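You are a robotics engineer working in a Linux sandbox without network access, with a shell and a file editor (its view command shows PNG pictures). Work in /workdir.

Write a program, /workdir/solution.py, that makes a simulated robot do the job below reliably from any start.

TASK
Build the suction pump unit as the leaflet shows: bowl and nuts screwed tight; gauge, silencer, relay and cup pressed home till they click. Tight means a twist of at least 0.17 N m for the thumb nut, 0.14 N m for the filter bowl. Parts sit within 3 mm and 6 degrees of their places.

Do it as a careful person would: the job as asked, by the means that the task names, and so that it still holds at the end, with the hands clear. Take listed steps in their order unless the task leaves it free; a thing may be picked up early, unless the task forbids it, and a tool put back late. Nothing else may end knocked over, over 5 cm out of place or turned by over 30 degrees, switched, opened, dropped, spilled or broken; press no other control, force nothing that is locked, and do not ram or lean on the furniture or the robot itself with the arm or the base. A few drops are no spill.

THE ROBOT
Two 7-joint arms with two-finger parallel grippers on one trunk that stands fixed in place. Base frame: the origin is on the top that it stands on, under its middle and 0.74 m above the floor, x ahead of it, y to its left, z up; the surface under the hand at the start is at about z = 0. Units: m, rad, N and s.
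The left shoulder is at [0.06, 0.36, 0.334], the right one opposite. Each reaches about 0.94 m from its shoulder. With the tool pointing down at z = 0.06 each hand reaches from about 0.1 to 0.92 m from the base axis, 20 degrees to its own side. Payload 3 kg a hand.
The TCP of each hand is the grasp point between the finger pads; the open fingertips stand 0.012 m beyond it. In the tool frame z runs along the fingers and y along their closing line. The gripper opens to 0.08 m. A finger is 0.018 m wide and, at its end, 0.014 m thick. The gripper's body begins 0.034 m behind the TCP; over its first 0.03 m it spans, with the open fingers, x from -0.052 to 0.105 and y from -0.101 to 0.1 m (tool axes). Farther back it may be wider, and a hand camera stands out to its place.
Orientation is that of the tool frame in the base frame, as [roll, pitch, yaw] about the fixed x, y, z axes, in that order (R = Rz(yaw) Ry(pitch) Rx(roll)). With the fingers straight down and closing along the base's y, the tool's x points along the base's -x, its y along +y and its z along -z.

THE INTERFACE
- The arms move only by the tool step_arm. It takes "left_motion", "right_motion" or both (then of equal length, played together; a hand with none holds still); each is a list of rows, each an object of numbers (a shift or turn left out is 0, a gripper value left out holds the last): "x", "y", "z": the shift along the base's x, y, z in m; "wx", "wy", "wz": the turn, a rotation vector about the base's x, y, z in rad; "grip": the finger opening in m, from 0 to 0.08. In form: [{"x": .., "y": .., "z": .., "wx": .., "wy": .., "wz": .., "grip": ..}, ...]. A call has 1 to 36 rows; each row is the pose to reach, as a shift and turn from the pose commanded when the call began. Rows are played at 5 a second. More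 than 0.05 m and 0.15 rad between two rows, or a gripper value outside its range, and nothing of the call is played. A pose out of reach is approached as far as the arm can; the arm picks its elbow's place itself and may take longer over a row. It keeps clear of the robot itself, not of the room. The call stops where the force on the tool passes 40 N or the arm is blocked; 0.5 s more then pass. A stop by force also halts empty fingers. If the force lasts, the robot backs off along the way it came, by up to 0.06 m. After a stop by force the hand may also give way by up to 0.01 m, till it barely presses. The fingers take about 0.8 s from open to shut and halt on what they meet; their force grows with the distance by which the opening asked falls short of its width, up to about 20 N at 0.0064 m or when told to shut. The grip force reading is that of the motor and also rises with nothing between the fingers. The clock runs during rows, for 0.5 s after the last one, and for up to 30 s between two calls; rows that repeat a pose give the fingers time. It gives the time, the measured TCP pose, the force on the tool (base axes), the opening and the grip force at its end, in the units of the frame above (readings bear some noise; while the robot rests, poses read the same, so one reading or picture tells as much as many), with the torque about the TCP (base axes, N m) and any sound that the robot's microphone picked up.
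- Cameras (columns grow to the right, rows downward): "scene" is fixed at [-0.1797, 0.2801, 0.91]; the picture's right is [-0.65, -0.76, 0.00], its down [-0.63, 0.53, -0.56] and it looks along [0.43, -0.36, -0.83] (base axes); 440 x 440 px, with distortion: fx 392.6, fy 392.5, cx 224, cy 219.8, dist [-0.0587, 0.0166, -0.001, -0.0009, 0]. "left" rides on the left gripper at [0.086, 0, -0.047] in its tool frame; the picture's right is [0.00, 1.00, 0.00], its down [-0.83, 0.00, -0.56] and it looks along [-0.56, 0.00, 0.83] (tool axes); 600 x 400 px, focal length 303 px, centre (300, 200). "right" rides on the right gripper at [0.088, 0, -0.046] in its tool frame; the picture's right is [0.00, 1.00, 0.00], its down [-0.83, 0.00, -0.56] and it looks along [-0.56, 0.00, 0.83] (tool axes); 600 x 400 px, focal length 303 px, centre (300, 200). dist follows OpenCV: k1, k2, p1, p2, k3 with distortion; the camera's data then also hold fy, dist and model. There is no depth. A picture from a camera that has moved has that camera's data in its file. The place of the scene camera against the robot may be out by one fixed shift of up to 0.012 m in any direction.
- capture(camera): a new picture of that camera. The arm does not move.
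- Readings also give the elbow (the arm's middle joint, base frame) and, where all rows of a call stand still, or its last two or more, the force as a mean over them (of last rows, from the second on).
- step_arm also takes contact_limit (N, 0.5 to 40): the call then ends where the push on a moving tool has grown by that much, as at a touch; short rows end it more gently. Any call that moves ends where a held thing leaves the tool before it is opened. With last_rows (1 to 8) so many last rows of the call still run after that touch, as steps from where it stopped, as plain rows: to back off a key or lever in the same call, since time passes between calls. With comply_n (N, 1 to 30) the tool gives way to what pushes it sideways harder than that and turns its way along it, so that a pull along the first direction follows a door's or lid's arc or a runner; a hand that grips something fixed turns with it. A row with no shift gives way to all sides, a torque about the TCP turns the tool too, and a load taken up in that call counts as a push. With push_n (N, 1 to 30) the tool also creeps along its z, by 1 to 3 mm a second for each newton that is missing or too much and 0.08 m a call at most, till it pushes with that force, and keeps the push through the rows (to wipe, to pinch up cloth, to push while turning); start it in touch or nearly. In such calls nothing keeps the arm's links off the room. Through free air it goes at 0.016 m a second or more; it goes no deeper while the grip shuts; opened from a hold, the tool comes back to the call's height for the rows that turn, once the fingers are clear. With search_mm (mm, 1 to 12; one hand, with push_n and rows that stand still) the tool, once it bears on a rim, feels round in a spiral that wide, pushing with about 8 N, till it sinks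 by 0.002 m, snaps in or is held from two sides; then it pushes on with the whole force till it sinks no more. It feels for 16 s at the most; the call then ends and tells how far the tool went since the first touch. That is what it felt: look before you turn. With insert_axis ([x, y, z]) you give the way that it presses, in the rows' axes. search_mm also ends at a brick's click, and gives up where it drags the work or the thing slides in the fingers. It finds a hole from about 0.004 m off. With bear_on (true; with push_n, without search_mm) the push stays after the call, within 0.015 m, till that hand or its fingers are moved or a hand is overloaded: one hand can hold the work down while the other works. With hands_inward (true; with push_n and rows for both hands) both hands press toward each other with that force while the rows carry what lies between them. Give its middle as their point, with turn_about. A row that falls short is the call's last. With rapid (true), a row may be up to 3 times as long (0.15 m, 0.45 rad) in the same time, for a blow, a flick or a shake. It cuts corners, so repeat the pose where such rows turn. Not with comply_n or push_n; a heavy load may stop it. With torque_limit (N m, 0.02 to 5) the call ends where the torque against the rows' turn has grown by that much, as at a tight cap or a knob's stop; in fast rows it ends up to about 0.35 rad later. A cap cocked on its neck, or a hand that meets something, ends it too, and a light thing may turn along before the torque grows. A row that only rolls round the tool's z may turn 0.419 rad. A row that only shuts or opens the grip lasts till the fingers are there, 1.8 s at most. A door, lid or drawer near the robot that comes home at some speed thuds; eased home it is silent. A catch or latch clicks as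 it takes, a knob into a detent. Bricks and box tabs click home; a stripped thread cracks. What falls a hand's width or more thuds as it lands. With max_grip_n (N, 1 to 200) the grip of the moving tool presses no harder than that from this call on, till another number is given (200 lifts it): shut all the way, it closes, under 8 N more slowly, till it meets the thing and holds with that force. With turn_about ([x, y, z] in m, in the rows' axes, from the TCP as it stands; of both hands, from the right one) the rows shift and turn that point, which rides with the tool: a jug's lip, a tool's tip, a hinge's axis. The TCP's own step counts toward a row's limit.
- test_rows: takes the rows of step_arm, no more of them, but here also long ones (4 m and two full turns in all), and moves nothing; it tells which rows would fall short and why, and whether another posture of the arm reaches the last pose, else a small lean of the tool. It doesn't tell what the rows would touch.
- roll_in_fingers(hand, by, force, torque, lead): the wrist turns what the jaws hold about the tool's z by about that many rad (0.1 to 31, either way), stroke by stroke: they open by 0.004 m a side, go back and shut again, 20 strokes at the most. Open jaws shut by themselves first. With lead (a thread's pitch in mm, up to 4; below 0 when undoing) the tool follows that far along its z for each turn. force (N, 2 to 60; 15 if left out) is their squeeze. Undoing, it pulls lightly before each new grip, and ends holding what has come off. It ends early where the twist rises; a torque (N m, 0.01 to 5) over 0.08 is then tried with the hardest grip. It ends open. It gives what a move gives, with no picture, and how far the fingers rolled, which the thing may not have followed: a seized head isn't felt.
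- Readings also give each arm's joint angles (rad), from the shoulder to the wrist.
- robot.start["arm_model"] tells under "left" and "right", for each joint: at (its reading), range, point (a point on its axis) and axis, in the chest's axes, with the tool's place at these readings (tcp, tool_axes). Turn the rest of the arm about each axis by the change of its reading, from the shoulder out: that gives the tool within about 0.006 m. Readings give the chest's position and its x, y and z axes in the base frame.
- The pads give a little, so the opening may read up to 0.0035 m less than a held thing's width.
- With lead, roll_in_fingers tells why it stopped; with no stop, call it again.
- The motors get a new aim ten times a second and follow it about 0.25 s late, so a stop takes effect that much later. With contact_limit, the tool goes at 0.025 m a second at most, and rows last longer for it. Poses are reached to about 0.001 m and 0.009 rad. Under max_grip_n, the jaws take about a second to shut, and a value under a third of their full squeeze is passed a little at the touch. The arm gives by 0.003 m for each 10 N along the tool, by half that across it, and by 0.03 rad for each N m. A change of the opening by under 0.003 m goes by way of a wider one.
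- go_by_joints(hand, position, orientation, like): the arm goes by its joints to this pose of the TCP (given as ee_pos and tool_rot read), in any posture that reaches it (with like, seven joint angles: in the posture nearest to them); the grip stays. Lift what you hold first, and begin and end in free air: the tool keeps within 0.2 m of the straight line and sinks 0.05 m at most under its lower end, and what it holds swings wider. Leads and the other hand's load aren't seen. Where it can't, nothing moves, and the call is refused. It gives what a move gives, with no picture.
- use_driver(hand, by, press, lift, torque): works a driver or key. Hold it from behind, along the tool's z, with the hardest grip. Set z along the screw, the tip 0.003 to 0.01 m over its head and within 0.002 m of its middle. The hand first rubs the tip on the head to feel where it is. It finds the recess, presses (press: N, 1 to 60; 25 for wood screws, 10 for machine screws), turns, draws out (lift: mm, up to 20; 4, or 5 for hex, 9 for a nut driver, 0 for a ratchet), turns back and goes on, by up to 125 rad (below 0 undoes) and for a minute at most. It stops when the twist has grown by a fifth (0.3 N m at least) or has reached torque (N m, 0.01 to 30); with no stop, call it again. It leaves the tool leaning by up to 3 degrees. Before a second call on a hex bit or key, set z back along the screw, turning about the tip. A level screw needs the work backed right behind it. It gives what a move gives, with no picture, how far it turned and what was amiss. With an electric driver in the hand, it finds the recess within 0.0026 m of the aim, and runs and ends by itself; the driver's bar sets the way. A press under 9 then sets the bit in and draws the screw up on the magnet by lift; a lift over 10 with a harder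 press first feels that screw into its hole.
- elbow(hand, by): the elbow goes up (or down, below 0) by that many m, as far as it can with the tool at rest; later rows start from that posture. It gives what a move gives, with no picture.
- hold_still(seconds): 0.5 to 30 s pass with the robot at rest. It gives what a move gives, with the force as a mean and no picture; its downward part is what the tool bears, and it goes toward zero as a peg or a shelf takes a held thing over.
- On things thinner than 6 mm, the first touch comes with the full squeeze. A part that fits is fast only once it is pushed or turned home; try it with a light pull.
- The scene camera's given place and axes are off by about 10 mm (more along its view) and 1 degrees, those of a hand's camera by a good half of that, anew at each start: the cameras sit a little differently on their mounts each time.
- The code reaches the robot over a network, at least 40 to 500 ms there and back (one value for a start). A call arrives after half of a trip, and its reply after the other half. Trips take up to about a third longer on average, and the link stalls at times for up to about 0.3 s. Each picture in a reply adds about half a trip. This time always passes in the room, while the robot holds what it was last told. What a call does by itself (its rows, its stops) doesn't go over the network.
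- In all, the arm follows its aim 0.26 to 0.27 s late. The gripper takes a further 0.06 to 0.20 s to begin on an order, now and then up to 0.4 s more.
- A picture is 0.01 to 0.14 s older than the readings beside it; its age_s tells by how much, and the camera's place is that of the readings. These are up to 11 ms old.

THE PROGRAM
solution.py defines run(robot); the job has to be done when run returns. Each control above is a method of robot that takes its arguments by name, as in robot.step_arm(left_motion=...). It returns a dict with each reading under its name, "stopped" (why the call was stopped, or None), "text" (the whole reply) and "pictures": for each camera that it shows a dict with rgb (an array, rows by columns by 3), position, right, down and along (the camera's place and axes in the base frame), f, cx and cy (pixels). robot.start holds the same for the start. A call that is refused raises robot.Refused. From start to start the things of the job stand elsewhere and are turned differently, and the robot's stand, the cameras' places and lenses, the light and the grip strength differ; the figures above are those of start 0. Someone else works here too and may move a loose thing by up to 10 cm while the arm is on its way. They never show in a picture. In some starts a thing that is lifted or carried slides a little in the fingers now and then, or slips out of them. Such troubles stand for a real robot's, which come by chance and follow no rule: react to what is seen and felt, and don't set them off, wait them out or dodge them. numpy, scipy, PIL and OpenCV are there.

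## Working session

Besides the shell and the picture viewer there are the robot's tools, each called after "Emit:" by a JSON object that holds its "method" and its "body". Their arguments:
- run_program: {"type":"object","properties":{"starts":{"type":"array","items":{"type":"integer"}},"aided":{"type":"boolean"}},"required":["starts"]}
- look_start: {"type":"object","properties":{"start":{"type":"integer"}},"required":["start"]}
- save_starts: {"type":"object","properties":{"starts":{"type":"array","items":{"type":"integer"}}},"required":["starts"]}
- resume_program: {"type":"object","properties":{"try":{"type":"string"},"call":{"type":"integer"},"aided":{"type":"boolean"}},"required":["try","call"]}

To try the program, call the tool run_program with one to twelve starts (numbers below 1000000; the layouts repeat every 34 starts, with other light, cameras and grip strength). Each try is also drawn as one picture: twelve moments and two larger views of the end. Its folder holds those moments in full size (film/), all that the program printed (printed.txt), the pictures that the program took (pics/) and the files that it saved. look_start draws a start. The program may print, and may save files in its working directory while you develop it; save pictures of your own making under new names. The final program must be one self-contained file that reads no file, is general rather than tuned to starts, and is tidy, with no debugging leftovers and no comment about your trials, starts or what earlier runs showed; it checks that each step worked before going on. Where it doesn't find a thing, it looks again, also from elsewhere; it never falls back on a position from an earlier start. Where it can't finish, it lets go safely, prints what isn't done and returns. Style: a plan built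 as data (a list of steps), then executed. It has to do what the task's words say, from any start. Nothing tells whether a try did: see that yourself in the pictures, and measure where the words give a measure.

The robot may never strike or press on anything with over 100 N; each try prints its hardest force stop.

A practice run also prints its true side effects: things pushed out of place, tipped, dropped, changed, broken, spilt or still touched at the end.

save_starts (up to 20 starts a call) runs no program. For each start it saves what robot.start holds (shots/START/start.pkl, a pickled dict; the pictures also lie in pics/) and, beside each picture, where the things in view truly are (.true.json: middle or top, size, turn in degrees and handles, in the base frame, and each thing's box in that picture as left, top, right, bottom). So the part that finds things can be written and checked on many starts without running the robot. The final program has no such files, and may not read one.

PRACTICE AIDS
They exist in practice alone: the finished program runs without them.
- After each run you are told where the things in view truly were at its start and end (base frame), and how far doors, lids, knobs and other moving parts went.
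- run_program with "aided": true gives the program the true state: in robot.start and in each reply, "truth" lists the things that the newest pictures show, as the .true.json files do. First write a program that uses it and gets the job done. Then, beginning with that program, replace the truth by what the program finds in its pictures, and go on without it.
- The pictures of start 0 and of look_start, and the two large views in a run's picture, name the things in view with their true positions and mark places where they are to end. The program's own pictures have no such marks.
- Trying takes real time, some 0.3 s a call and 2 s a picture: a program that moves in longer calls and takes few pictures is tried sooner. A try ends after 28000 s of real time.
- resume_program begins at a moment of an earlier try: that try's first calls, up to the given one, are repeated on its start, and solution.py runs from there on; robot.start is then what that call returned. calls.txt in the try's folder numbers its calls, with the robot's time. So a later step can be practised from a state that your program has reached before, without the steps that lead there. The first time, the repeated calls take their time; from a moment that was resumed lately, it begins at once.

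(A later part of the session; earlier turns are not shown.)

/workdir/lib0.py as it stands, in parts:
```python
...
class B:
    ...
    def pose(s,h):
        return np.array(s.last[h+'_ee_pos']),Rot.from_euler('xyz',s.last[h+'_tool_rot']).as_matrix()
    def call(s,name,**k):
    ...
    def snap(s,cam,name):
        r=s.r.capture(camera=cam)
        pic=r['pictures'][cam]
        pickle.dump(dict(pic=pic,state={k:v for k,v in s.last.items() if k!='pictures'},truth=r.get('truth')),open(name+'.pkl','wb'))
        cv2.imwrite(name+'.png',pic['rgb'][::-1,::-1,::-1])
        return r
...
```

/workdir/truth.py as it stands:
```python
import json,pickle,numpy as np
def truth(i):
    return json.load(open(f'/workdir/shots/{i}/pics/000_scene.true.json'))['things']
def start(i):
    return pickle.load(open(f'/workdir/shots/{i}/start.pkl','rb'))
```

View /workdir/pics/a.png

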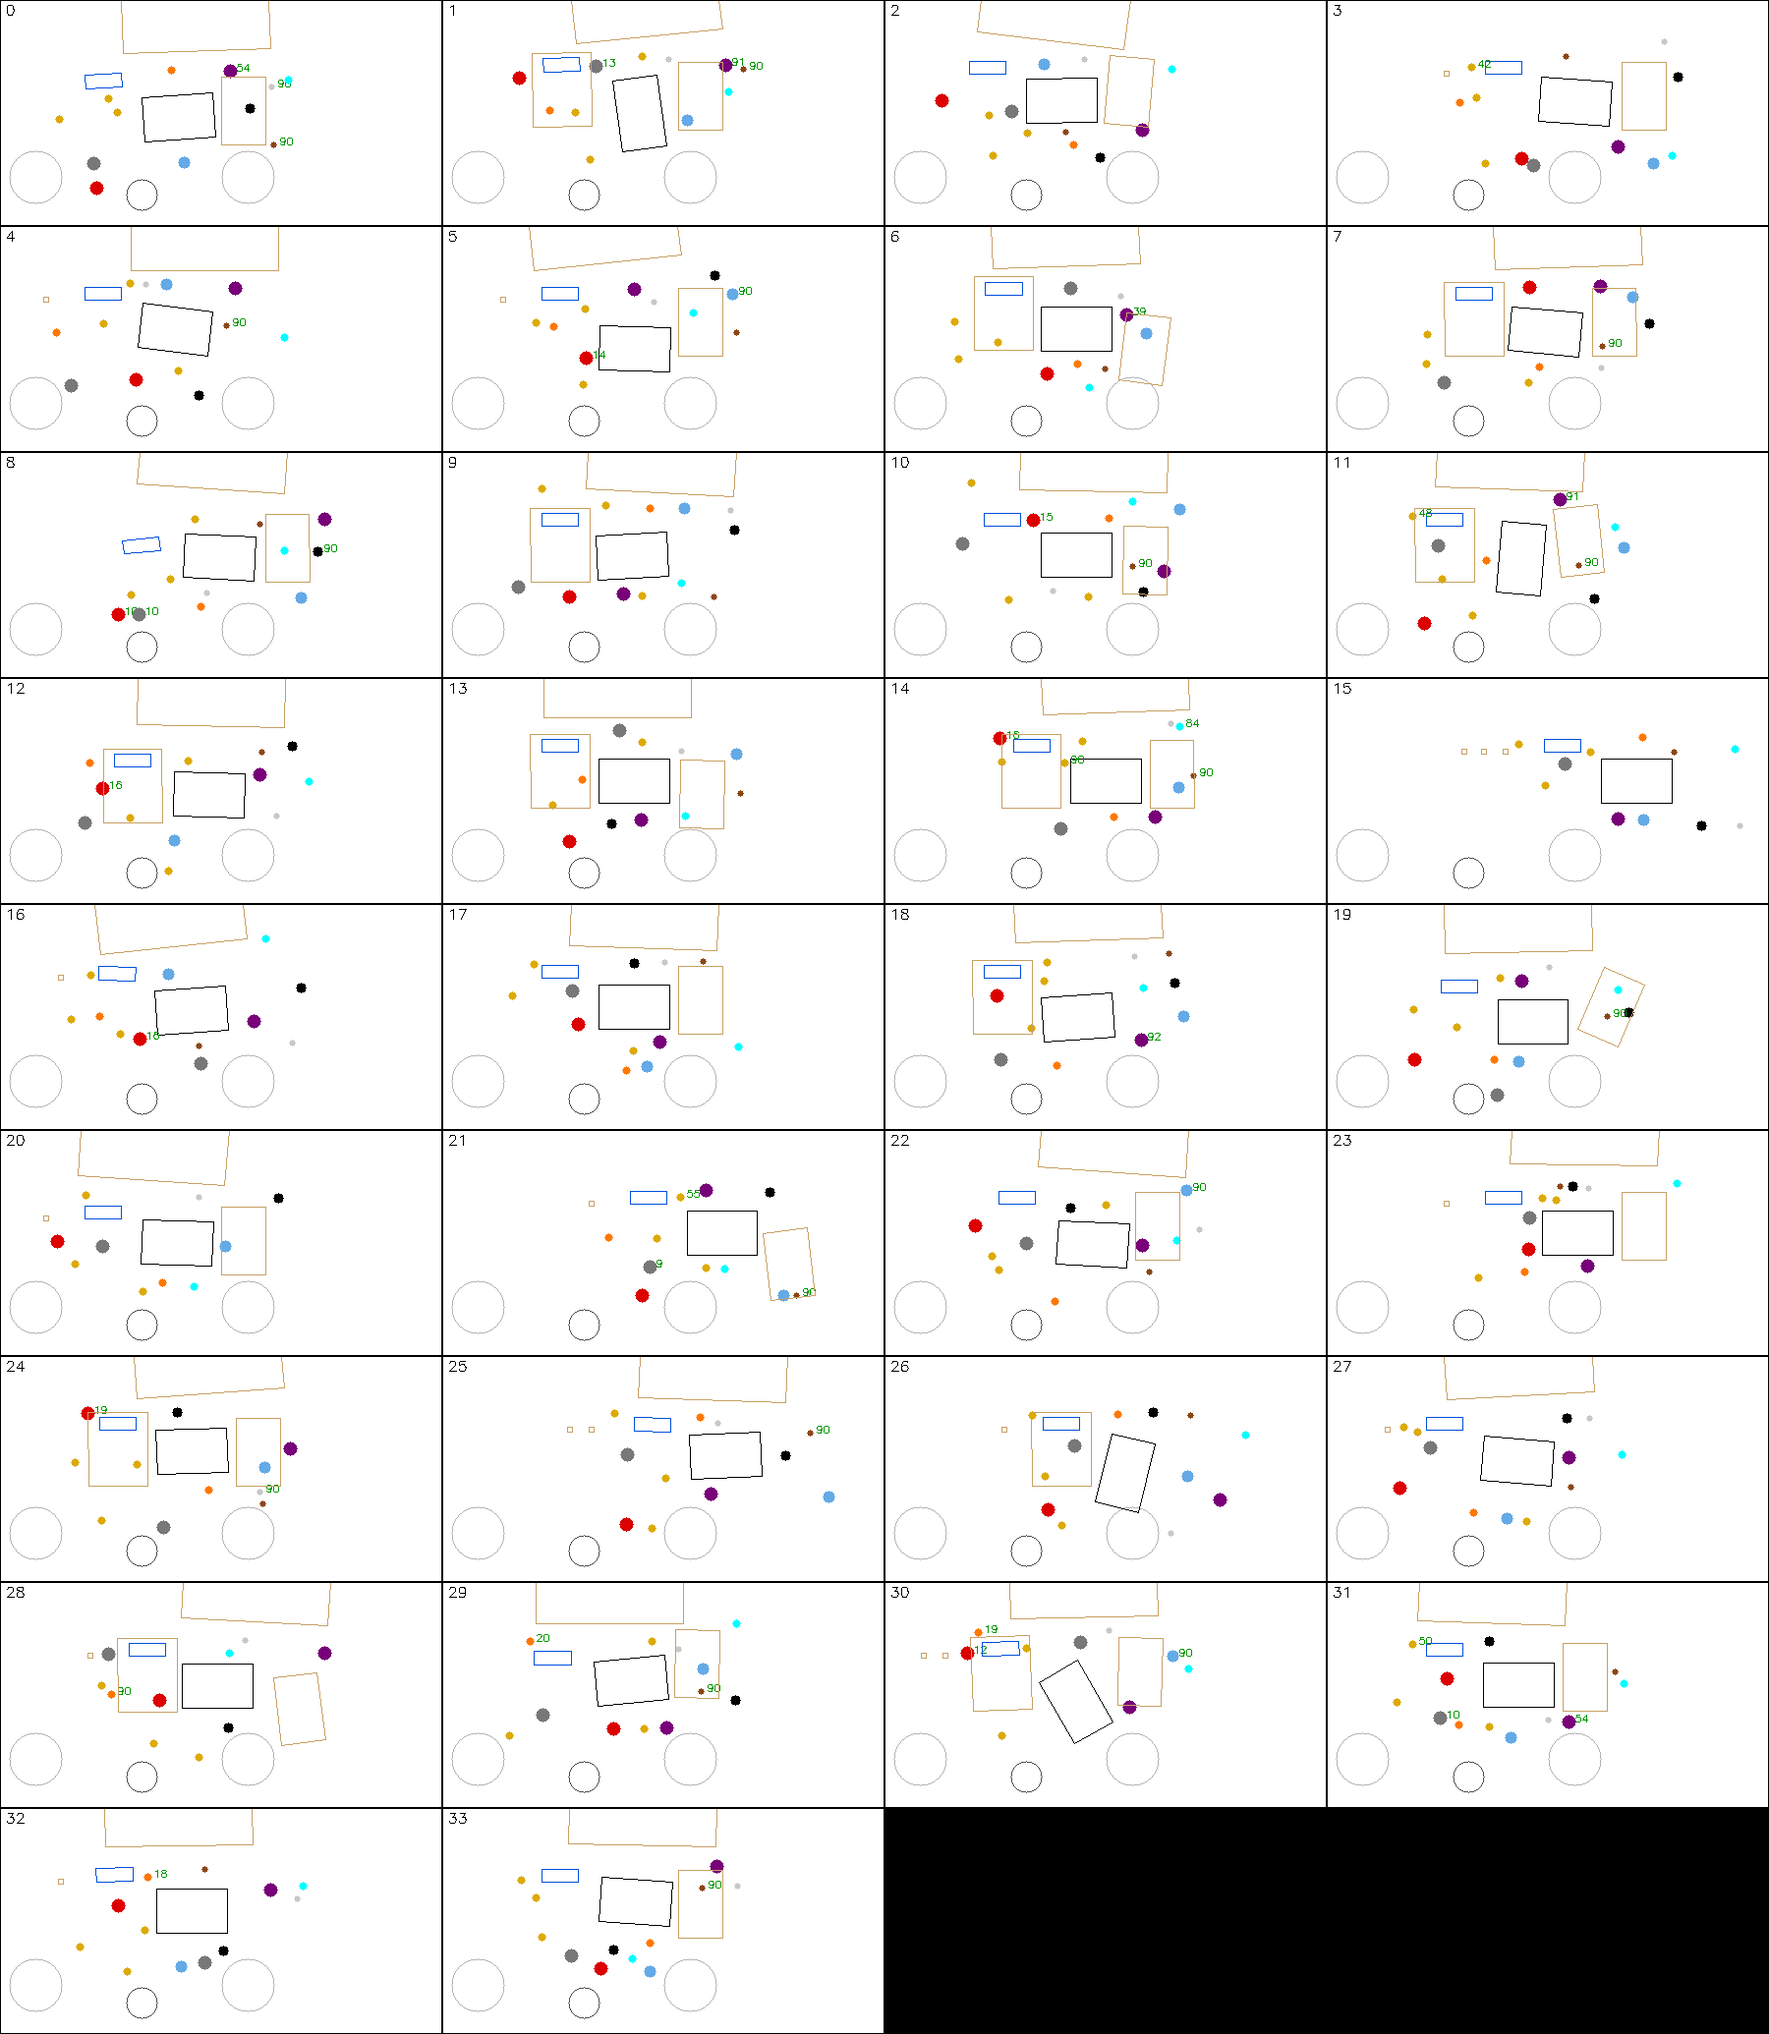

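```bash
cd /workdir; cat > kin0.py <<'E'
import numpy as np
from scipy.spatial.transform import Rotation as Rot
A=[0,0,0,0.0825,-0.0825,0,0.088]; D=[0.334,0,0.316,0,0.384,0,0]; AL=np.array([0,-1,1,1,-1,1,1])*np.pi/2
def to_panda(h,r):
    s=1 if h=='right' else -1
    return np.array([s*r[0],r[1],s*r[2],-r[3],s*r[4],np.pi-r[5],s*r[6]])
def fk(h,r):
    q=to_panda(h,r)
    T=np.eye(4); T[:3,3]=[0.06,0.36 if h=='left' else -0.36,0]
    out=[]
    for a,d,al,t in zip(A,D,AL,q):
        ca,sa,ct,st=np.cos(al),np.sin(al),np.cos(t),np.sin(t)
        T=T@np.array([[ct,-st,0,a],[st*ca,ct*ca,-sa,-d*sa],[st*sa,ct*sa,ca,d*ca],[0,0,0,1]])
        out.append(T)
    F=np.eye(4);F[2,3]=0.207;F[:3,:3]=np.diag([-1,-1,1])
    out.append(T@F)
    return out
E
python - <<'E'
from truth import *
from kin0 import *
import glob
np.set_printoptions(precision=4,suppress=True)
for i in range(6):
    s=start(i)
    for h in ('left','right'):
        F=fk(h,s[h+'_joint angles'])
        R=Rot.from_euler('xyz',s[h+'_tool_rot']).as_matrix()
        print(i,h,F[-1][:3,3]-s[h+'_ee_pos'],Rot.from_matrix(F[-1][:3,:3].T@R).as_rotvec(),F[3][:3,3]-s[h+'_elbow'], s['chest position'])
for f in sorted(glob.glob('runs/005_start0/*.pkl'))[::3]:
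    d=pickle.load(open(f,'rb'));s=d['state'];h='right'
    F=fk(h,s[h+'_joint angles']);R=Rot.from_euler('xyz',s[h+'_tool_rot']).as_matrix()
    p=d['pic']
    print(F[-1][:3,3]-s[h+'_ee_pos'],Rot.from_matrix(F[-1][:3,:3].T@R).as_rotvec(),R.T@(p['position']-s[h+'_ee_pos']),R.T@p['along'],R.T@p['right'])
print(repr(p['position']),repr(p['along']))
for i in range(8):
    s=start(i)
    for h in ('left','right'):
        p=s['pictures'][h];R=Rot.from_euler('xyz',s[h+'_tool_rot']).as_matrix()
        print(i,h,R.T@(p['position']-s[h+'_ee_pos']),R.T@p['along'],R.T@p['right'])
E
```

```text
0 left [-0.0002 -0.0004  0.0002] [-0.0008 -0.0001  0.0009] [-0.0018  0.0026  0.0006] [0.0, -0.0001, 0.334]
0 right [-0.0007 -0.0001 -0.0003] [-0.0013 -0.0012  0.0022] [-0.0016 -0.0007  0.0015] [0.0, -0.0001, 0.334]
1 left [-0.0003  0.0002 -0.0009] [ 0.0004 -0.0011 -0.0017] [-0.0013 -0.0011  0.0004] [0.0002, 0.0001, 0.3342]
1 right [-0.0004  0.0003 -0.0003] [ 0.0002 -0.0004 -0.0004] [0.0012 0.0012 0.002 ] [0.0002, 0.0001, 0.3342]
2 left [-0.     -0.0001 -0.0001] [ 0.0001 -0.0003 -0.002 ] [-0.0003  0.0014  0.0024] [0.0, 0.0001, 0.3339]
2 right [ 0.0002  0.0001 -0.0003] [ 0.0003 -0.0004  0.0004] [ 0.0018  0.0007 -0.0005] [0.0, 0.0001, 0.3339]
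3 left [-0.0001 -0.0001 -0.0003] [0.     0.     0.0014] [-0.0019 -0.0013 -0.001 ] [-0.0001, 0.0001, 0.3341]
3 right [-0.0003  0.0002 -0.0002] [-0.0009 -0.0006  0.0019] [-0.0022 -0.0009 -0.0036] [-0.0001, 0.0001, 0.3341]
4 left [ 0.0003 -0.0006  0.0003] [-0.0005  0.0012 -0.0015] [ 0.0001 -0.0003 -0.0026] [-0.0001, -0.0, 0.334]
4 right [-0.0006  0.0009  0.0002] [ 0.0007 -0.0005  0.0015] [-0.0022 -0.0012  0.0024] [-0.0001, -0.0, 0.334]
5 left [-0.0003 -0.0013 -0.0006] [-0.0009 -0.001  -0.0001] [ 0.0012 -0.0013  0.0007] [-0.0003, 0.0001, 0.3338]
5 right [-0.0001 -0.     -0.0002] [-0.0015  0.0005  0.0017] [ 0.0006  0.0001 -0.0009] [-0.0003, 0.0001, 0.3338]
[ 0.0002 -0.0003 -0.    ] [ 0.0009 -0.0001 -0.0002] [ 0.0877  0.0002 -0.0458] [-0.5632  0.0008  0.8262] [ 0.0008  1.     -0.0003]
[ 0.0003 -0.0004 -0.0003] [0.0007 0.0002 0.0005] [ 0.088   0.0008 -0.0458] [-0.5628  0.0002  0.8265] [0.0002 1.     0.    ]
[-0.0007 -0.0005 -0.0005] [-0.0002  0.0017  0.0017] [ 0.0877  0.0006 -0.0459] [-0.5639  0.0008  0.8259] [0.0017 1.     0.0002]
[-0.      0.0006  0.0004] [ 0.0013 -0.0014  0.0004] [ 0.0879  0.0008 -0.0461] [-0.5621  0.002   0.8272] [ 0.0009  1.     -0.0018]
[ 0.0005 -0.      0.    ] [ 0.0001 -0.0002 -0.0013] [ 0.0878  0.0009 -0.0459] [-0.5638  0.0004  0.8259] [0.0017 1.     0.0007]
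[-0.      0.0006  0.0004] [0.0004 0.0003 0.001 ] [ 0.0878  0.0009 -0.0461] [-0.5631  0.0008  0.8264] [0.0021 1.0001 0.0005]
[0.0003 0.0001 0.0005] [0.0012 0.001  0.0004] [ 0.0875  0.0008 -0.0462] [-0.5636  0.0012  0.8261] [0.0021 1.     0.0001]
[-0.0002  0.0003  0.0002] [ 0.0005 -0.0002  0.0009] [ 0.2628  0.3297 -0.0552] [-0.3646  0.3038  0.8802] [ 0.4422  0.8884 -0.1236]
array([0.2339, 0.387 , 0.2469]) array([ 0.5632, -0.0803, -0.8224])
0 left [ 0.085  -0.     -0.0478] [-0.5629 -0.0007  0.8266] [0.0024 1.     0.0024]
0 right [ 0.0871  0.0008 -0.0459] [-0.5627 -0.0001  0.8266] [0.0027 1.     0.0019]
1 left [ 0.0864 -0.0004 -0.0478] [-0.5618 -0.0006  0.8272] [-0.0007  1.      0.0004]
1 right [ 0.0861 -0.0005 -0.0469] [-0.5617  0.0003  0.8273] [-0.001  1.    -0.001]
2 left [ 0.0868 -0.0002 -0.0482] [-0.563   0.0001  0.8264] [0.0005 1.     0.0002]
2 right [ 0.0862 -0.0014 -0.0467] [-0.5631  0.0007  0.8264] [ 0.0005  1.     -0.0006]
3 left [ 0.0863  0.0008 -0.0479] [-0.5618 -0.0009  0.8273] [0.0003 1.     0.0013]
3 right [ 0.0869  0.0005 -0.0468] [-0.5617 -0.0003  0.8273] [0.0012 1.     0.0011]
4 left [ 0.0863  0.001  -0.0479] [-0.5625 -0.0001  0.8268] [-0.0001  1.      0.    ]
4 right [ 0.0871 -0.0001 -0.0468] [-0.5623  0.0011  0.8269] [ 0.0011  1.     -0.0006]
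5 left [ 0.0859 -0.0009 -0.048 ] [-0.5614  0.0001  0.8276] [0.0005 1.     0.0002]
5 right [ 0.0852 -0.0006 -0.0469] [-0.5613 -0.0003  0.8276] [0.0015 1.     0.0013]
6 left [ 0.0863 -0.0006 -0.0479] [-0.5637  0.0019  0.826 ] [ 0.0018  1.     -0.001 ]
6 right [ 0.0862 -0.0012 -0.0467] [-0.5638  0.0023  0.8259] [ 0.0028  1.     -0.0009]
7 left [ 0.0853 -0.0011 -0.0477] [-0.5637  0.0004  0.826 ] [-0.0009  1.     -0.0012]
7 right [ 0.0848 -0.0007 -0.0472] [-0.5632  0.0004  0.8263] [-0.0004  1.     -0.0007]
```

```bash
cd /workdir; cat > viz.py <<'E'
import numpy as np,cv2
def proj(p,X):
    X=np.atleast_2d(X)-p['position']
    z=X@p['along'];x=X@p['right']/z;y=X@p['down']/z
    if 'dist' in p:
        k1,k2,p1,p2,_=p['dist'];r=x*x+y*y;g=1+k1*r+k2*r*r
        x,y=x*g+2*p1*x*y+p2*(r+2*x*x),y*g+p1*(r+2*y*y)+2*p2*x*y
    return np.c_[x*p['f']+p['cx'],y*p.get('fy',p['f'])+p['cy']]
def ray(p,uv):
    uv=np.atleast_2d(np.array(uv,float))
    x=(uv[:,0]-p['cx'])/p['f'];y=(uv[:,1]-p['cy'])/p.get('fy',p['f'])
    if 'dist' in p:
        u=cv2.undistortPoints(np.c_[x,y][:,None],np.eye(3),np.array(p['dist'],float))[:,0];x,y=u.T
    d=x[:,None]*p['right']+y[:,None]*p['down']+p['along']
    return d/np.linalg.norm(d,axis=1)[:,None]
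def onplane(p,uv,z=0):
    d=ray(p,uv);return p['position']+d*((z-p['position'][2])/d[:,2])[:,None]
def ortho(p,x0,x1,y0,y1,z=0,res=0.001):
    xs=np.arange(x1,x0,-res);ys=np.arange(y1,y0,-res)
    X,Y=np.meshgrid(xs,ys,indexing='ij')
    P=np.c_[X.ravel(),Y.ravel(),np.full(X.size,z)]
    uv=proj(p,P).astype(np.float32);uv[(P-p['position'])@p['along']<0.01]=-10
    uv=uv.reshape(*X.shape,2)
    return cv2.remap(p['rgb'][...,::-1].copy(),uv[...,0],uv[...,1],cv2.INTER_CUBIC)
def circ(c,r,n=40):
    t=np.linspace(0,2*np.pi,n);return np.array(c)+r*np.c_[np.cos(t),np.sin(t),0*t]
def boxl(lo,hi):
    c=[np.array([x,y,z]) for x in (lo[0],hi[0]) for y in (lo[1],hi[1]) for z in (lo[2],hi[2])]
    return [np.array([c[i],c[j]]) for i in range(8) for j in range(i) if bin(i^j).count('1')==1]
def overlay(p,lines,S=3,col=(0,255,0)):
    im=cv2.resize(p['rgb'][...,::-1],None,fx=S,fy=S,interpolation=cv2.INTER_CUBIC)
    for l in lines:
        cv2.polylines(im,[np.round((proj(p,l)*S-.5)*16).astype(np.int32)],False,col,1,cv2.LINE_AA,4)
    return im
def grid(ims,n):
    h=max(i.shape[0] for i in ims);w=max(i.shape[1] for i in ims)
    ims=[cv2.copyMakeBorder(i,0,h-i.shape[0],0,w-i.shape[1],0) for i in ims]
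    ims+=[ims[0]*0]*(-len(ims)%n)
    return np.vstack([np.hstack(ims[k:k+n]) for k in range(0,len(ims),n)])
E
python - <<'E'
from truth import *
from viz import *
L=[circ([0,0,0],.05),circ([0,0,.04],.05),circ([0,0,.1],.02),circ([0,0,.3],.02)]+boxl([-.08,-.02,.08],[.05,.02,.1])
for y in(.36,-.36): L+=[circ([.06,y,0],.08)]
ims=[]
for i in (9,1,5,7,6,10):
    p=start(i)['pictures']['scene'];im=overlay(p,L,3)
    u,v=(proj(p,[0,0,.06])[0]*3).astype(int)
    ims.append(im[max(0,v-300):v+200,max(0,u-280):u+280])
cv2.imwrite('pics/a.png',grid(ims,3))
ims=[]
for i in (0,1,2,3,4,6,15,21,25,26,28,23):
    p=start(i)['pictures']['scene'];im=ortho(p,-.2,.8,-1.2,.6,0,.003)
    for y in np.arange(-1.1,.6,.1): cv2.putText(im,'%.1f'%y,(int((.6-y)/.003)-12,330),0,.35,(0,0,255));cv2.line(im,(int((.6-y)/.003),305),(int((.6-y)/.003),318),(0,0,255))
    cv2.putText(im,str(i),(5,20),0,.6,(0,0,255));ims.append(im)
cv2.imwrite('pics/b.png',grid(ims,3))
E
```

```text
(no output)
```

View /workdir/pics/a.png

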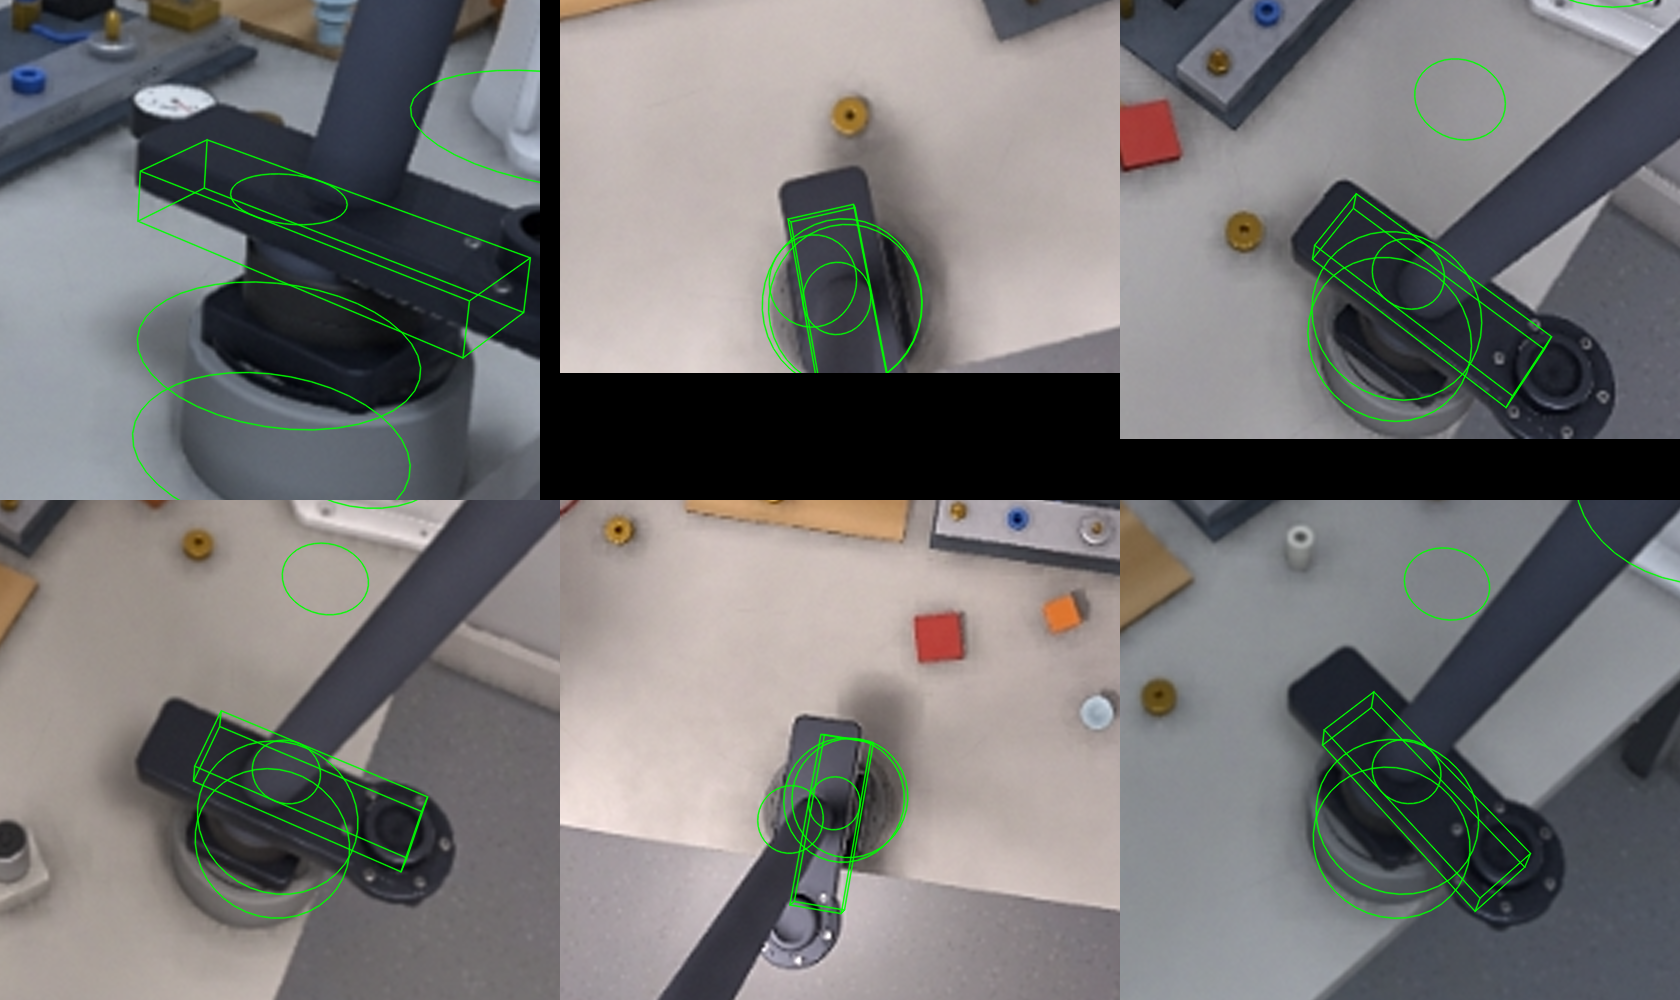

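View /workdir/pics/b.png

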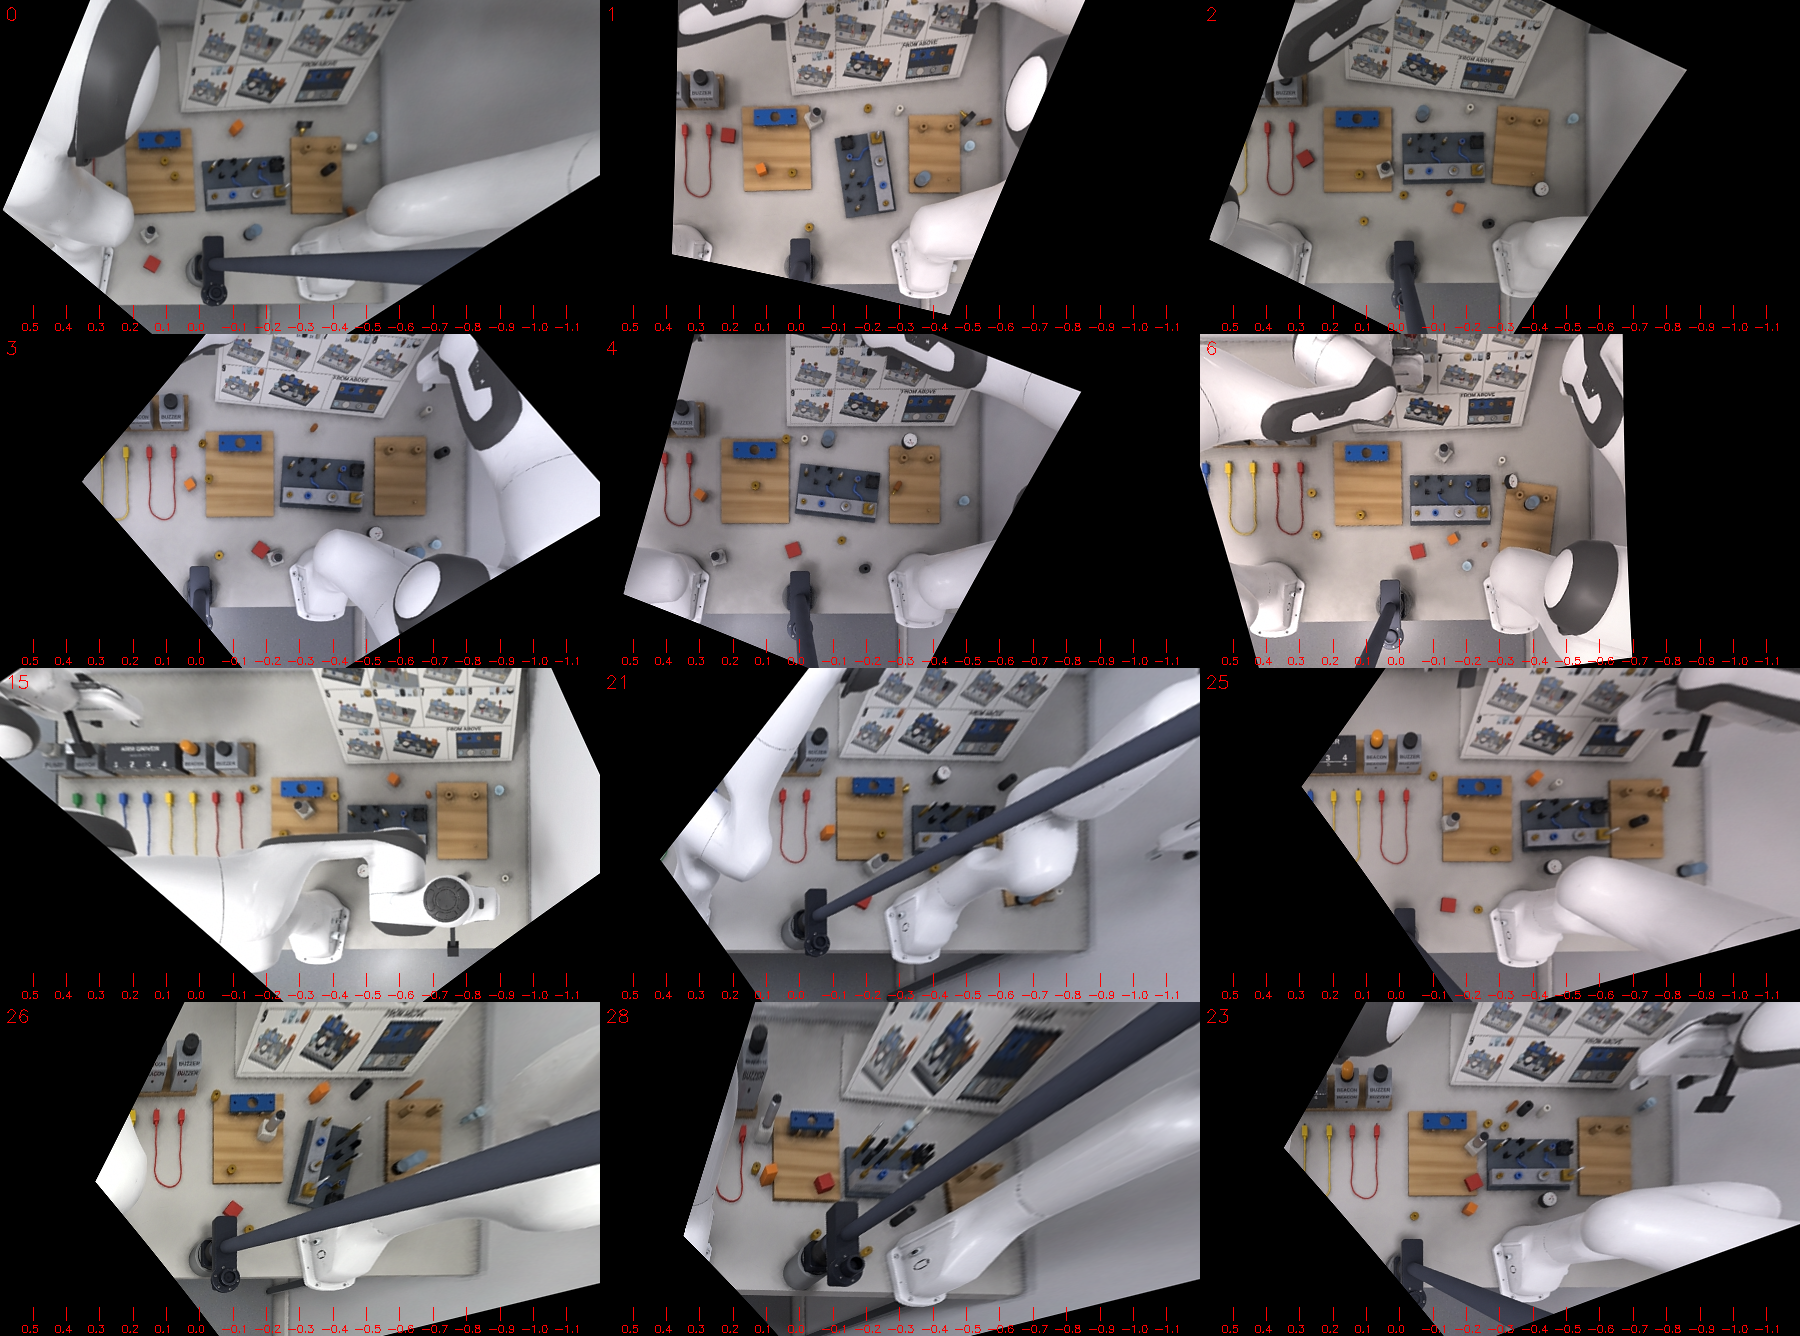

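```bash
cd /workdir; mkdir -p src; cat > src/kin.py <<'E'
import numpy as np, cv2, pickle
from scipy.spatial.transform import Rotation

def unit(v):
    v = np.asarray(v, float)
    return v / np.maximum(np.linalg.norm(v, axis=-1, keepdims=True), 1e-12)

def turn(axis, angle):
    """Rotation matrices about the x, y or z axis (0, 1, 2), for an angle or an array of angles."""
    angle = np.asarray(angle, float)
    i, j = (axis + 1) % 3, (axis + 2) % 3
    m = np.zeros(angle.shape + (3, 3))
    m[..., axis, axis] = 1
    m[..., i, i] = m[..., j, j] = np.cos(angle)
    m[..., j, i] = np.sin(angle)
    m[..., i, j] = -m[..., j, i]
    return m

def frame(rot=None, pos=(0, 0, 0)):
    rot = np.eye(3) if rot is None else np.asarray(rot)
    pos = np.asarray(pos, float)
    m = np.zeros(np.broadcast_shapes(rot.shape[:-2], pos.shape[:-1]) + (4, 4))
    m[..., :3, :3], m[..., :3, 3], m[..., 3, 3] = rot, pos, 1
    return m
inv = np.linalg.inv
def apply(pose, points):
    return np.asarray(points) @ np.swapaxes(pose[..., :3, :3], -1, -2) + (pose[..., None, :3, 3] if pose.ndim > 2 else pose[:3, 3])
def rotvec(rot): return Rotation.from_matrix(rot).as_rotvec()
def rotmat(vec): return Rotation.from_rotvec(vec).as_matrix()

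HALF = np.pi / 2
DOWN = np.diag([-1.0, 1.0, -1.0])
LINK_A = [0, 0, 0, 0.0825, -0.0825, 0, 0.088]
LINK_D = [0.334, 0, 0.316, 0, 0.384, 0, 0]
LINK_TWIST = np.array([0, -1, 1, 1, -1, 1, 1]) * HALF
LINKS = [frame(turn(0, t), (a, 0, 0)) @ frame(None, (0, 0, d)) for a, d, t in zip(LINK_A, LINK_D, LINK_TWIST)]
TOOL = frame(np.diag([-1.0, -1.0, 1.0]), (0, 0, 0.207))
BASES = {'left': np.array([0.06, 0.36, 0.0]), 'right': np.array([0.06, -0.36, 0.0])}
SIGNS = {'left': np.array([-1, 1, -1, -1, -1, -1, -1]), 'right': np.array([1, 1, 1, -1, 1, -1, 1])}
OFFSETS = np.array([0, 0, 0, 0, 0, np.pi, 0])

def forward(hand, q):
    q = np.asarray(q, float)
    pose, out = frame(None, BASES[hand]), []
    for k, link in enumerate(LINKS):
        pose = pose @ link @ frame(turn(2, q[..., k]))
        out.append(pose)
    return np.stack(out + [pose @ TOOL], -3)

def inverse(hand, pose, q7):
    """pose (...,4,4), q7 (...) -> (...,4,7) with nan where none"""
    wrist = pose @ inv(TOOL) @ frame(turn(2, -q7)) @ inv(LINKS[6])
    r6 = wrist[..., :3, :3]
    v = BASES[hand] + [0, 0, LINK_D[0]] - wrist[..., :3, 3]
    upper, fore = np.hypot(0.316, 0.0825), np.hypot(0.384, 0.0825)
    with np.errstate(invalid='ignore'):
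        q4 = np.arccos((upper**2 + fore**2 - (v * v).sum(-1)) / (2 * upper * fore)) + np.arctan2(0.316, 0.0825) + np.arctan2(0.384, 0.0825) - 2 * np.pi
        v4 = turn(2, -q4) @ [-0.0825, -0.316, 0] - [-0.0825, 0.384, 0]
        v6 = np.einsum('...ji,...j->...i', r6, v)
        spread = np.arccos(v4[..., 1] / np.hypot(v6[..., 0], v6[..., 1]))
    out = []
    for side in (1, -1):
        q6 = (np.arctan2(v6[..., 0], v6[..., 1]) + side * spread + 1) % (2 * np.pi) - 1
        r5 = r6 @ turn(2, -q6) @ turn(0, -HALF)
        v5 = np.einsum('...ji,...j->...i', r5, v) * np.sign(v4[..., :1])
        q5 = np.arctan2(-v5[..., 1], v5[..., 0])
        r3 = r5 @ turn(2, -q5) @ turn(0, HALF) @ turn(2, -q4) @ turn(0, -HALF)
        for s in (1, -1):
            q1 = np.arctan2(s * r3[..., 1, 2], s * r3[..., 0, 2])
            q2 = s * np.arccos(np.clip(r3[..., 2, 2], -1, 1))
            q3 = np.arctan2(s * r3[..., 2, 1], -s * r3[..., 2, 0])
            out.append(np.stack([q1, q2, q3, q4, q5, q6, q7 + 0 * q1], -1))
    return np.stack(out, -2)
E
python - <<'E'
import sys; sys.path.insert(0,'src')
from kin import *
from truth import *
np.set_printoptions(precision=3,suppress=True)
s=start(0)
for h in ('left','right'):
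    q=np.array(s[h+'_joint angles'])*SIGNS[h]+OFFSETS
    T=forward(h,q)[-1]; print(q,T[:3,3]); print(inverse(h,T,q[6]))
    print(np.sort(np.array(s['arm_model'][h]['range']).T*SIGNS[h]+OFFSETS,0))
E
```

```text
[-0.297 -0.229 -0.129 -2.269 -0.033  2.042 -0.408] [0.493 0.16  0.353]
[[-0.442  2.317  3.139 -2.269 -3.109  0.048 -0.408]
 [ 2.699 -2.317 -0.002 -2.269 -3.109  0.048 -0.408]
 [ 2.845  0.229  3.013 -2.269 -0.033  2.042 -0.408]
 [-0.297 -0.229 -0.129 -2.269 -0.033  2.042 -0.408]]
[[-2.862 -1.728 -2.862 -3.037 -2.862  0.017 -2.077]
 [ 2.862  1.728  2.862 -0.105  2.862  3.718  3.648]]
[ 0.087 -0.192  0.108 -2.353  0.024  2.161  0.178] [ 0.524 -0.267  0.307]
[[ 0.206  2.458 -3.139 -2.353  3.118  0.104  0.178]
 [-2.936 -2.458  0.003 -2.353  3.118  0.104  0.178]
 [-3.055  0.192 -3.034 -2.353  0.024  2.161  0.178]
 [ 0.087 -0.192  0.108 -2.353  0.024  2.161  0.178]]
[[-2.862 -1.728 -2.862 -3.037 -2.862  0.017 -3.648]
 [ 2.862  1.728  2.862 -0.105  2.862  3.718  2.077]]
```

```bash
cd /workdir; cat > src/exp0.py <<'E'
import time
CAM=np.array([0.087,0,-0.0465]); ALONG=np.array([-0.563,0,0.8266])
def view_pose(target,dist,yaw,tilt):
    R=turn(2,yaw)@turn(1,-(tilt-0.598))@DOWN
    c=np.array(target)-R@ALONG*dist
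    return frame(R,c-R@CAM)
class B:
    def __init__(s,robot):
        s.r=robot; s.last=robot.start
        s.lim={h:np.sort(np.array(robot.start['arm_model'][h]['range']).T*SIGNS[h]+OFFSETS,0) for h in SIGNS}
    def q(s,h): return np.array(s.last[h+'_joint angles'])*SIGNS[h]+OFFSETS
    def pose(s,h):
        return frame(Rotation.from_euler('xyz',s.last[h+'_tool_rot']).as_matrix(),s.last[h+'_ee_pos'])
    def call(s,name,**k):
        r=getattr(s.r,name)(**k)
        if 'left_ee_pos' in r: s.last=r
        return r
    def ik(s,h,T):
        q7=np.linspace(*s.lim[h][:,6],200)
        Q=inverse(h,np.broadcast_to(T,(200,4,4)),q7).reshape(-1,7)
        Q=Q[((Q>s.lim[h][0]+.03)&(Q<s.lim[h][1]-.03)).all(1)]
        if not len(Q): return None
        F=forward(h,Q)
        cost=(Q[:,2]**2+0.3*Q[:,4]**2+0.1*Q[:,0]**2+0.02*Q[:,6]**2)+100*np.maximum(0,-0.42-F[:,3,1,3])
        return Q[cost.argmin()]
    def go(s,h,T):
        q=s.ik(h,T)
        if q is None: print('no ik',T[:3,3]); return False
        t=time.time();c=s.last['clock'];q0=s.q(h)
        try: r=s.call('go_by_joints',hand=h,position=T[:3,3].tolist(),orientation=Rotation.from_matrix(T[:3,:3]).as_euler('xyz').tolist(),like=((q-OFFSETS)*SIGNS[h]).tolist())
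        except s.r.Refused as e: print('refused',e); return False
        print('go',h,'dq %.2f'%abs(q-q0).max(),'err',np.round(s.q(h)-q,2),np.round((s.pose(h)-T)[:3,3]*1e3,1),'%.1f s real %.1f'%(r['clock']-c,time.time()-t),r['stopped'])
        return True
    def move(s,h,T,grip=None,step=0.04,rstep=0.13,extra=0,**k):
        T0=s.pose(h)
        d=T[:3,3]-T0[:3,3]; w=rotvec(T[:3,:3]@T0[:3,:3].T)
        n=max(1,int(np.ceil(max(np.linalg.norm(d)/step,np.linalg.norm(w)/rstep))))
        rows=[]
        for i in list(range(1,n+1))+[n]*extra:
            t=i/n
            row=dict(zip(['x','y','z','wx','wy','wz'],map(float,np.r_[d*t,w*t])))
            if grip is not None: row['grip']=grip
            rows.append(row)
        r=s.call('step_arm',**{h+'_motion':rows},**k)
        if r['stopped']: print('STOP',r['stopped'])
        return r
    def up(s,h,z):
        T=s.pose(h).copy()
        if T[2,3]<z: T[2,3]=z; s.move(h,T)
    def snap(s,cam,name):
        r=s.r.capture(camera=cam)
        pic=r['pictures'][cam]
        pickle.dump(dict(pic=pic,state={k:v for k,v in s.last.items() if k!='pictures'},truth=r.get('truth')),open(name+'.pkl','wb'))
        return r
E
cat src/kin.py src/exp0.py > solution.py; cat >> solution.py <<'E'
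def run(robot):
    b=B(robot)
    T={}
    for t in robot.start['truth']: T.setdefault(t['name'],t)
    b.go('right',frame(DOWN,[0.35,-0.3,0.3]))
    print(b.last['text'])
    b.go('left',frame(DOWN,[0.35,0.1,0.3]))
    t=time.time()
    b.go('right',view_pose([0.33,0.1,0.35],0.3,HALF,1.45))
    b.snap('right','hand0')
    for k,y in enumerate([-HALF,HALF]):
        b.go('left',frame(turn(2,y)@DOWN,[0.35,0.1,0.3])); b.snap('right',f'hand{k+1}')
    b.move('left',b.pose('left'),grip=0.02);b.snap('right','hand3');b.snap('left','own3')
    b.go('left',frame(DOWN,[0.35,0.1,0.3])); b.snap('right',f'hand4')
    b.go('left',frame(DOWN,[0.35,0.02,0.32]));b.snap('right','hand5')
    b.go('left',frame(turn(2,-HALF)@DOWN,[0.35,0.02,0.32]));b.snap('right','hand6')
    b.go('left',frame(turn(2,-HALF)@turn(1,-1.0)@DOWN,[0.35,0.02,0.34]));b.snap('right','hand7')
    b.move('left',b.pose('left'),grip=0.0);b.snap('left','own4')
    b.move('left',b.pose('left'),grip=0.08)
    b.go('left',frame(DOWN,[0.35,0.35,0.3]))
    b.go('right',frame(DOWN,[0.35,-0.3,0.3]))
    for h,n,yaws in [('right','filter element',[-HALF,-0.7]),('right','valve coil',[-HALF,-0.7]),('right','filter bowl',[HALF,2.4]),('right','vacuum gauge',[0,-1.0,HALF]),('right','bronze silencer',[-2.2]),('right','relay',[0,1]),('right','suction cup',[-HALF,-0.8]),
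         ('left','rubber pad',[-2.6]),('left','vacuum pump',[-2.2,-HALF]),('left','clamp plate',[0,-1,1]),('left','thumb nut',[0,-1.5])]:
        c=np.array(T[n]['centre'])
        if n=='rubber pad': b.up('right',.25); b.go('right',frame(DOWN,[0.35,-0.3,0.3]))
        for k,yaw in enumerate(yaws):
            P=view_pose(c,0.15 if P_ok(n) else 0.2,yaw,0.6)
            b.up(h,0.15)
            if b.go(h,P): b.snap(h,'p_'+n.replace(' ','_')+str(k))
def P_ok(n): return n not in('bronze silencer',)
E
```

```text
(no output)
```

Emit:
{"method": "run_program", "body": {"starts": [0], "aided": true}}

```text
start 0: the program ran to its end; ended at 130 s after 85 calls; force stops 2, the hardest at 40 N; side effects: none; picture: runs/006_start0/film.png
truly, at the start (base frame, m): pump chassis middle [0.261, -0.126, 0.041], turned -86.0 degrees; rubber pad middle [0.021, 0.151, 0.006], turned 150.0 degrees; vacuum pump middle [0.106, 0.16, 0.03], turned -146.0 degrees; clamp plate middle [0.385, 0.128, 0.023], turned -88.0 degrees; filter element middle [0.366, -0.443, 0.009], turned -2.0 degrees; valve coil middle [0.292, -0.369, 0.023], turned 57.0 degrees; thumb nut middle [0.325, 0.113, 0.015], turned -98.0 degrees; thumb nut middle [0.28, 0.083, 0.015], turned 155.0 degrees; thumb nut middle [0.256, 0.277, 0.007], turned -77.0 degrees; filter bowl middle [0.109, -0.144, 0.024], turned -139.0 degrees; vacuum gauge middle [0.418, -0.301, 0.014], turned -41.0 degrees; bronze silencer middle [0.168, -0.449, 0.008], turned 123.0 degrees; relay middle [0.422, -0.102, 0.016], turned 37.0 degrees; suction cup middle [0.387, -0.497, 0.014], turned -135.0 degrees; leaflet middle [0.596, -0.185, 0.154], turned -88.0 degrees; small parts board middle [0.285, -0.345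, 0.014], turned -90.0 degrees
truly, at the end (base frame, m): pump chassis middle [0.261, -0.126, 0.041], turned -86.0 degrees; rubber pad middle [0.021, 0.151, 0.006], turned 150.0 degrees; vacuum pump middle [0.106, 0.16, 0.03], turned -146.0 degrees; clamp plate middle [0.385, 0.128, 0.023], turned -88.0 degrees; filter element middle [0.366, -0.443, 0.009], turned -2.0 degrees; valve coil middle [0.292, -0.369, 0.023], turned 57.0 degrees; thumb nut middle [0.325, 0.113, 0.015], turned -98.0 degrees; thumb nut middle [0.28, 0.083, 0.015], turned 155.0 degrees; thumb nut middle [0.256, 0.277, 0.007], turned -77.0 degrees; filter bowl middle [0.109, -0.144, 0.024], turned -139.0 degrees; vacuum gauge middle [0.418, -0.301, 0.014], turned -41.0 degrees; bronze silencer middle [0.168, -0.449, 0.008], turned 123.0 degrees; relay middle [0.422, -0.102, 0.016], turned 37.0 degrees; suction cup middle [0.387, -0.497, 0.014], turned -135.0 degrees; large parts board middle [0.3, 0.125, 0.01], turned -88.0 degrees; small parts board middle [0.285, -0.345, 0.014], turned -90.0 degrees
0.    0.    0.01 -0.   -0.01] [ 0.6 -0.2  0.1] 3.2 s real 3.5 None
go right dq 1.13 err [-0.   -0.    0.01 -0.   -0.    0.    0.01] [-0.1  0.1  0. ] 2.4 s real 1.6 None
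go right dq 0.84 err [ 0.07  0.   -0.07  0.   -0.01 -0.01  0.01] [ 0.2  0.1 -0.4] 2.0 s real 1.5 None
go right dq 2.83 err [-0.02  0.    0.03 -0.   -0.02  0.    0.03] [ 0.2 -0.   0. ] 4.7 s real 3.8 None
go right dq 1.12 err [-0.08  0.    0.09 -0.01 -0.03 -0.    0.04] [-0.4 -0.1  0.4] 2.6 s real 2.9 None
go right dq 2.32 err [-0.01  0.    0.02 -0.   -0.01  0.    0.01] [0.5 0.  0. ] 4.6 s real 4.1 None
go right dq 4.85 err [-0.02  0.12  0.04  0.04 -0.18 -0.08  0.19] [-0.   0.1  0.3] 7.6 s real 6.9 None
go right dq 2.52 err [-0.1  -0.    0.1  -0.   -0.01 -0.   -0.  ] [ 0.  -0.5  0. ] 4.2 s real 4.9 None
go right dq 1.04 err [-0.14  0.    0.14 -0.   -0.02  0.01  0.01] [-0.5 -0.1 -0.5] 2.3 s real 2.4 None
go right dq 2.54 err [ 0.11  0.   -0.1   0.    0.03 -0.   -0.02] [0.5 0.2 0.4] 4.3 s real 4.5 None
refused it found no way there; nothing moved
go right dq 2.06 err [-0.01  0.    0.01  0.   -0.01  0.    0.  ] [ 0.3 -0.1 -0.2] 3.6 s real 2.8 None
go right dq 0.99 err [-0.04 -0.    0.04  0.   -0.02 -0.    0.02] [ 0.  -0.1  0.2] 2.2 s real 1.6 None
go right dq 1.56 err [ 0.13 -0.   -0.1   0.01 -0.09 -0.01  0.08] [ 5.9 10.6  1.2] 3.2 s real 2.3 stopped (right hand): the force on the tool passed its limit at 40 N (the readings are from after the stop); the commanded pose is now the measured one
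go right dq 0.76 err [ 0.03 -0.18  0.01 -0.01 -0.05 -0.16  0.64] [ 3.7 10.8 46.6] 1.3 s real 1.1 stopped (right hand): the force on the tool passed its limit at 40 N (the readings are from after the stop); the commanded pose is now the measured one
go right dq 0.82 err [-0.01  0.    0.01  0.    0.   -0.   -0.  ] [0.4 0.2 0.1] 2.0 s real 1.2 None
refused it found no way there; nothing moved
go left dq 2.10 err [-0.01  0.1  -0.    0.03  0.15 -0.07 -0.16] [ 0.3  0.1 -0.2] 4.1 s real 2.9 None
refused it found no way there; nothing moved
go left dq 2.49 err [ 0.04  0.   -0.04  0.    0.01 -0.   -0.  ] [ 0.2  0.1 -0.3] 4.4 s real 3.6 None
go left dq 0.97 err [ 0.1   0.   -0.09  0.    0.02 -0.01 -0.01] [ 0.2 -0.5 -0.4] 2.2 s real 1.4 None
go left dq 2.03 err [-0.  0.  0.  0. -0. -0. -0.] [ 0.1 -0.4 -0.4] 3.6 s real 2.2 None
go left dq 0.87 err [ 0.01 -0.   -0.01 -0.    0.   -0.   -0.  ] [-0.2  0.   0.2] 2.1 s real 1.7 None
go left dq 1.48 err [-0.1 -0.   0.1 -0.  -0.  -0.  -0. ] [-0.2  0.4 -0.2] 2.8 s real 2.1 None
```

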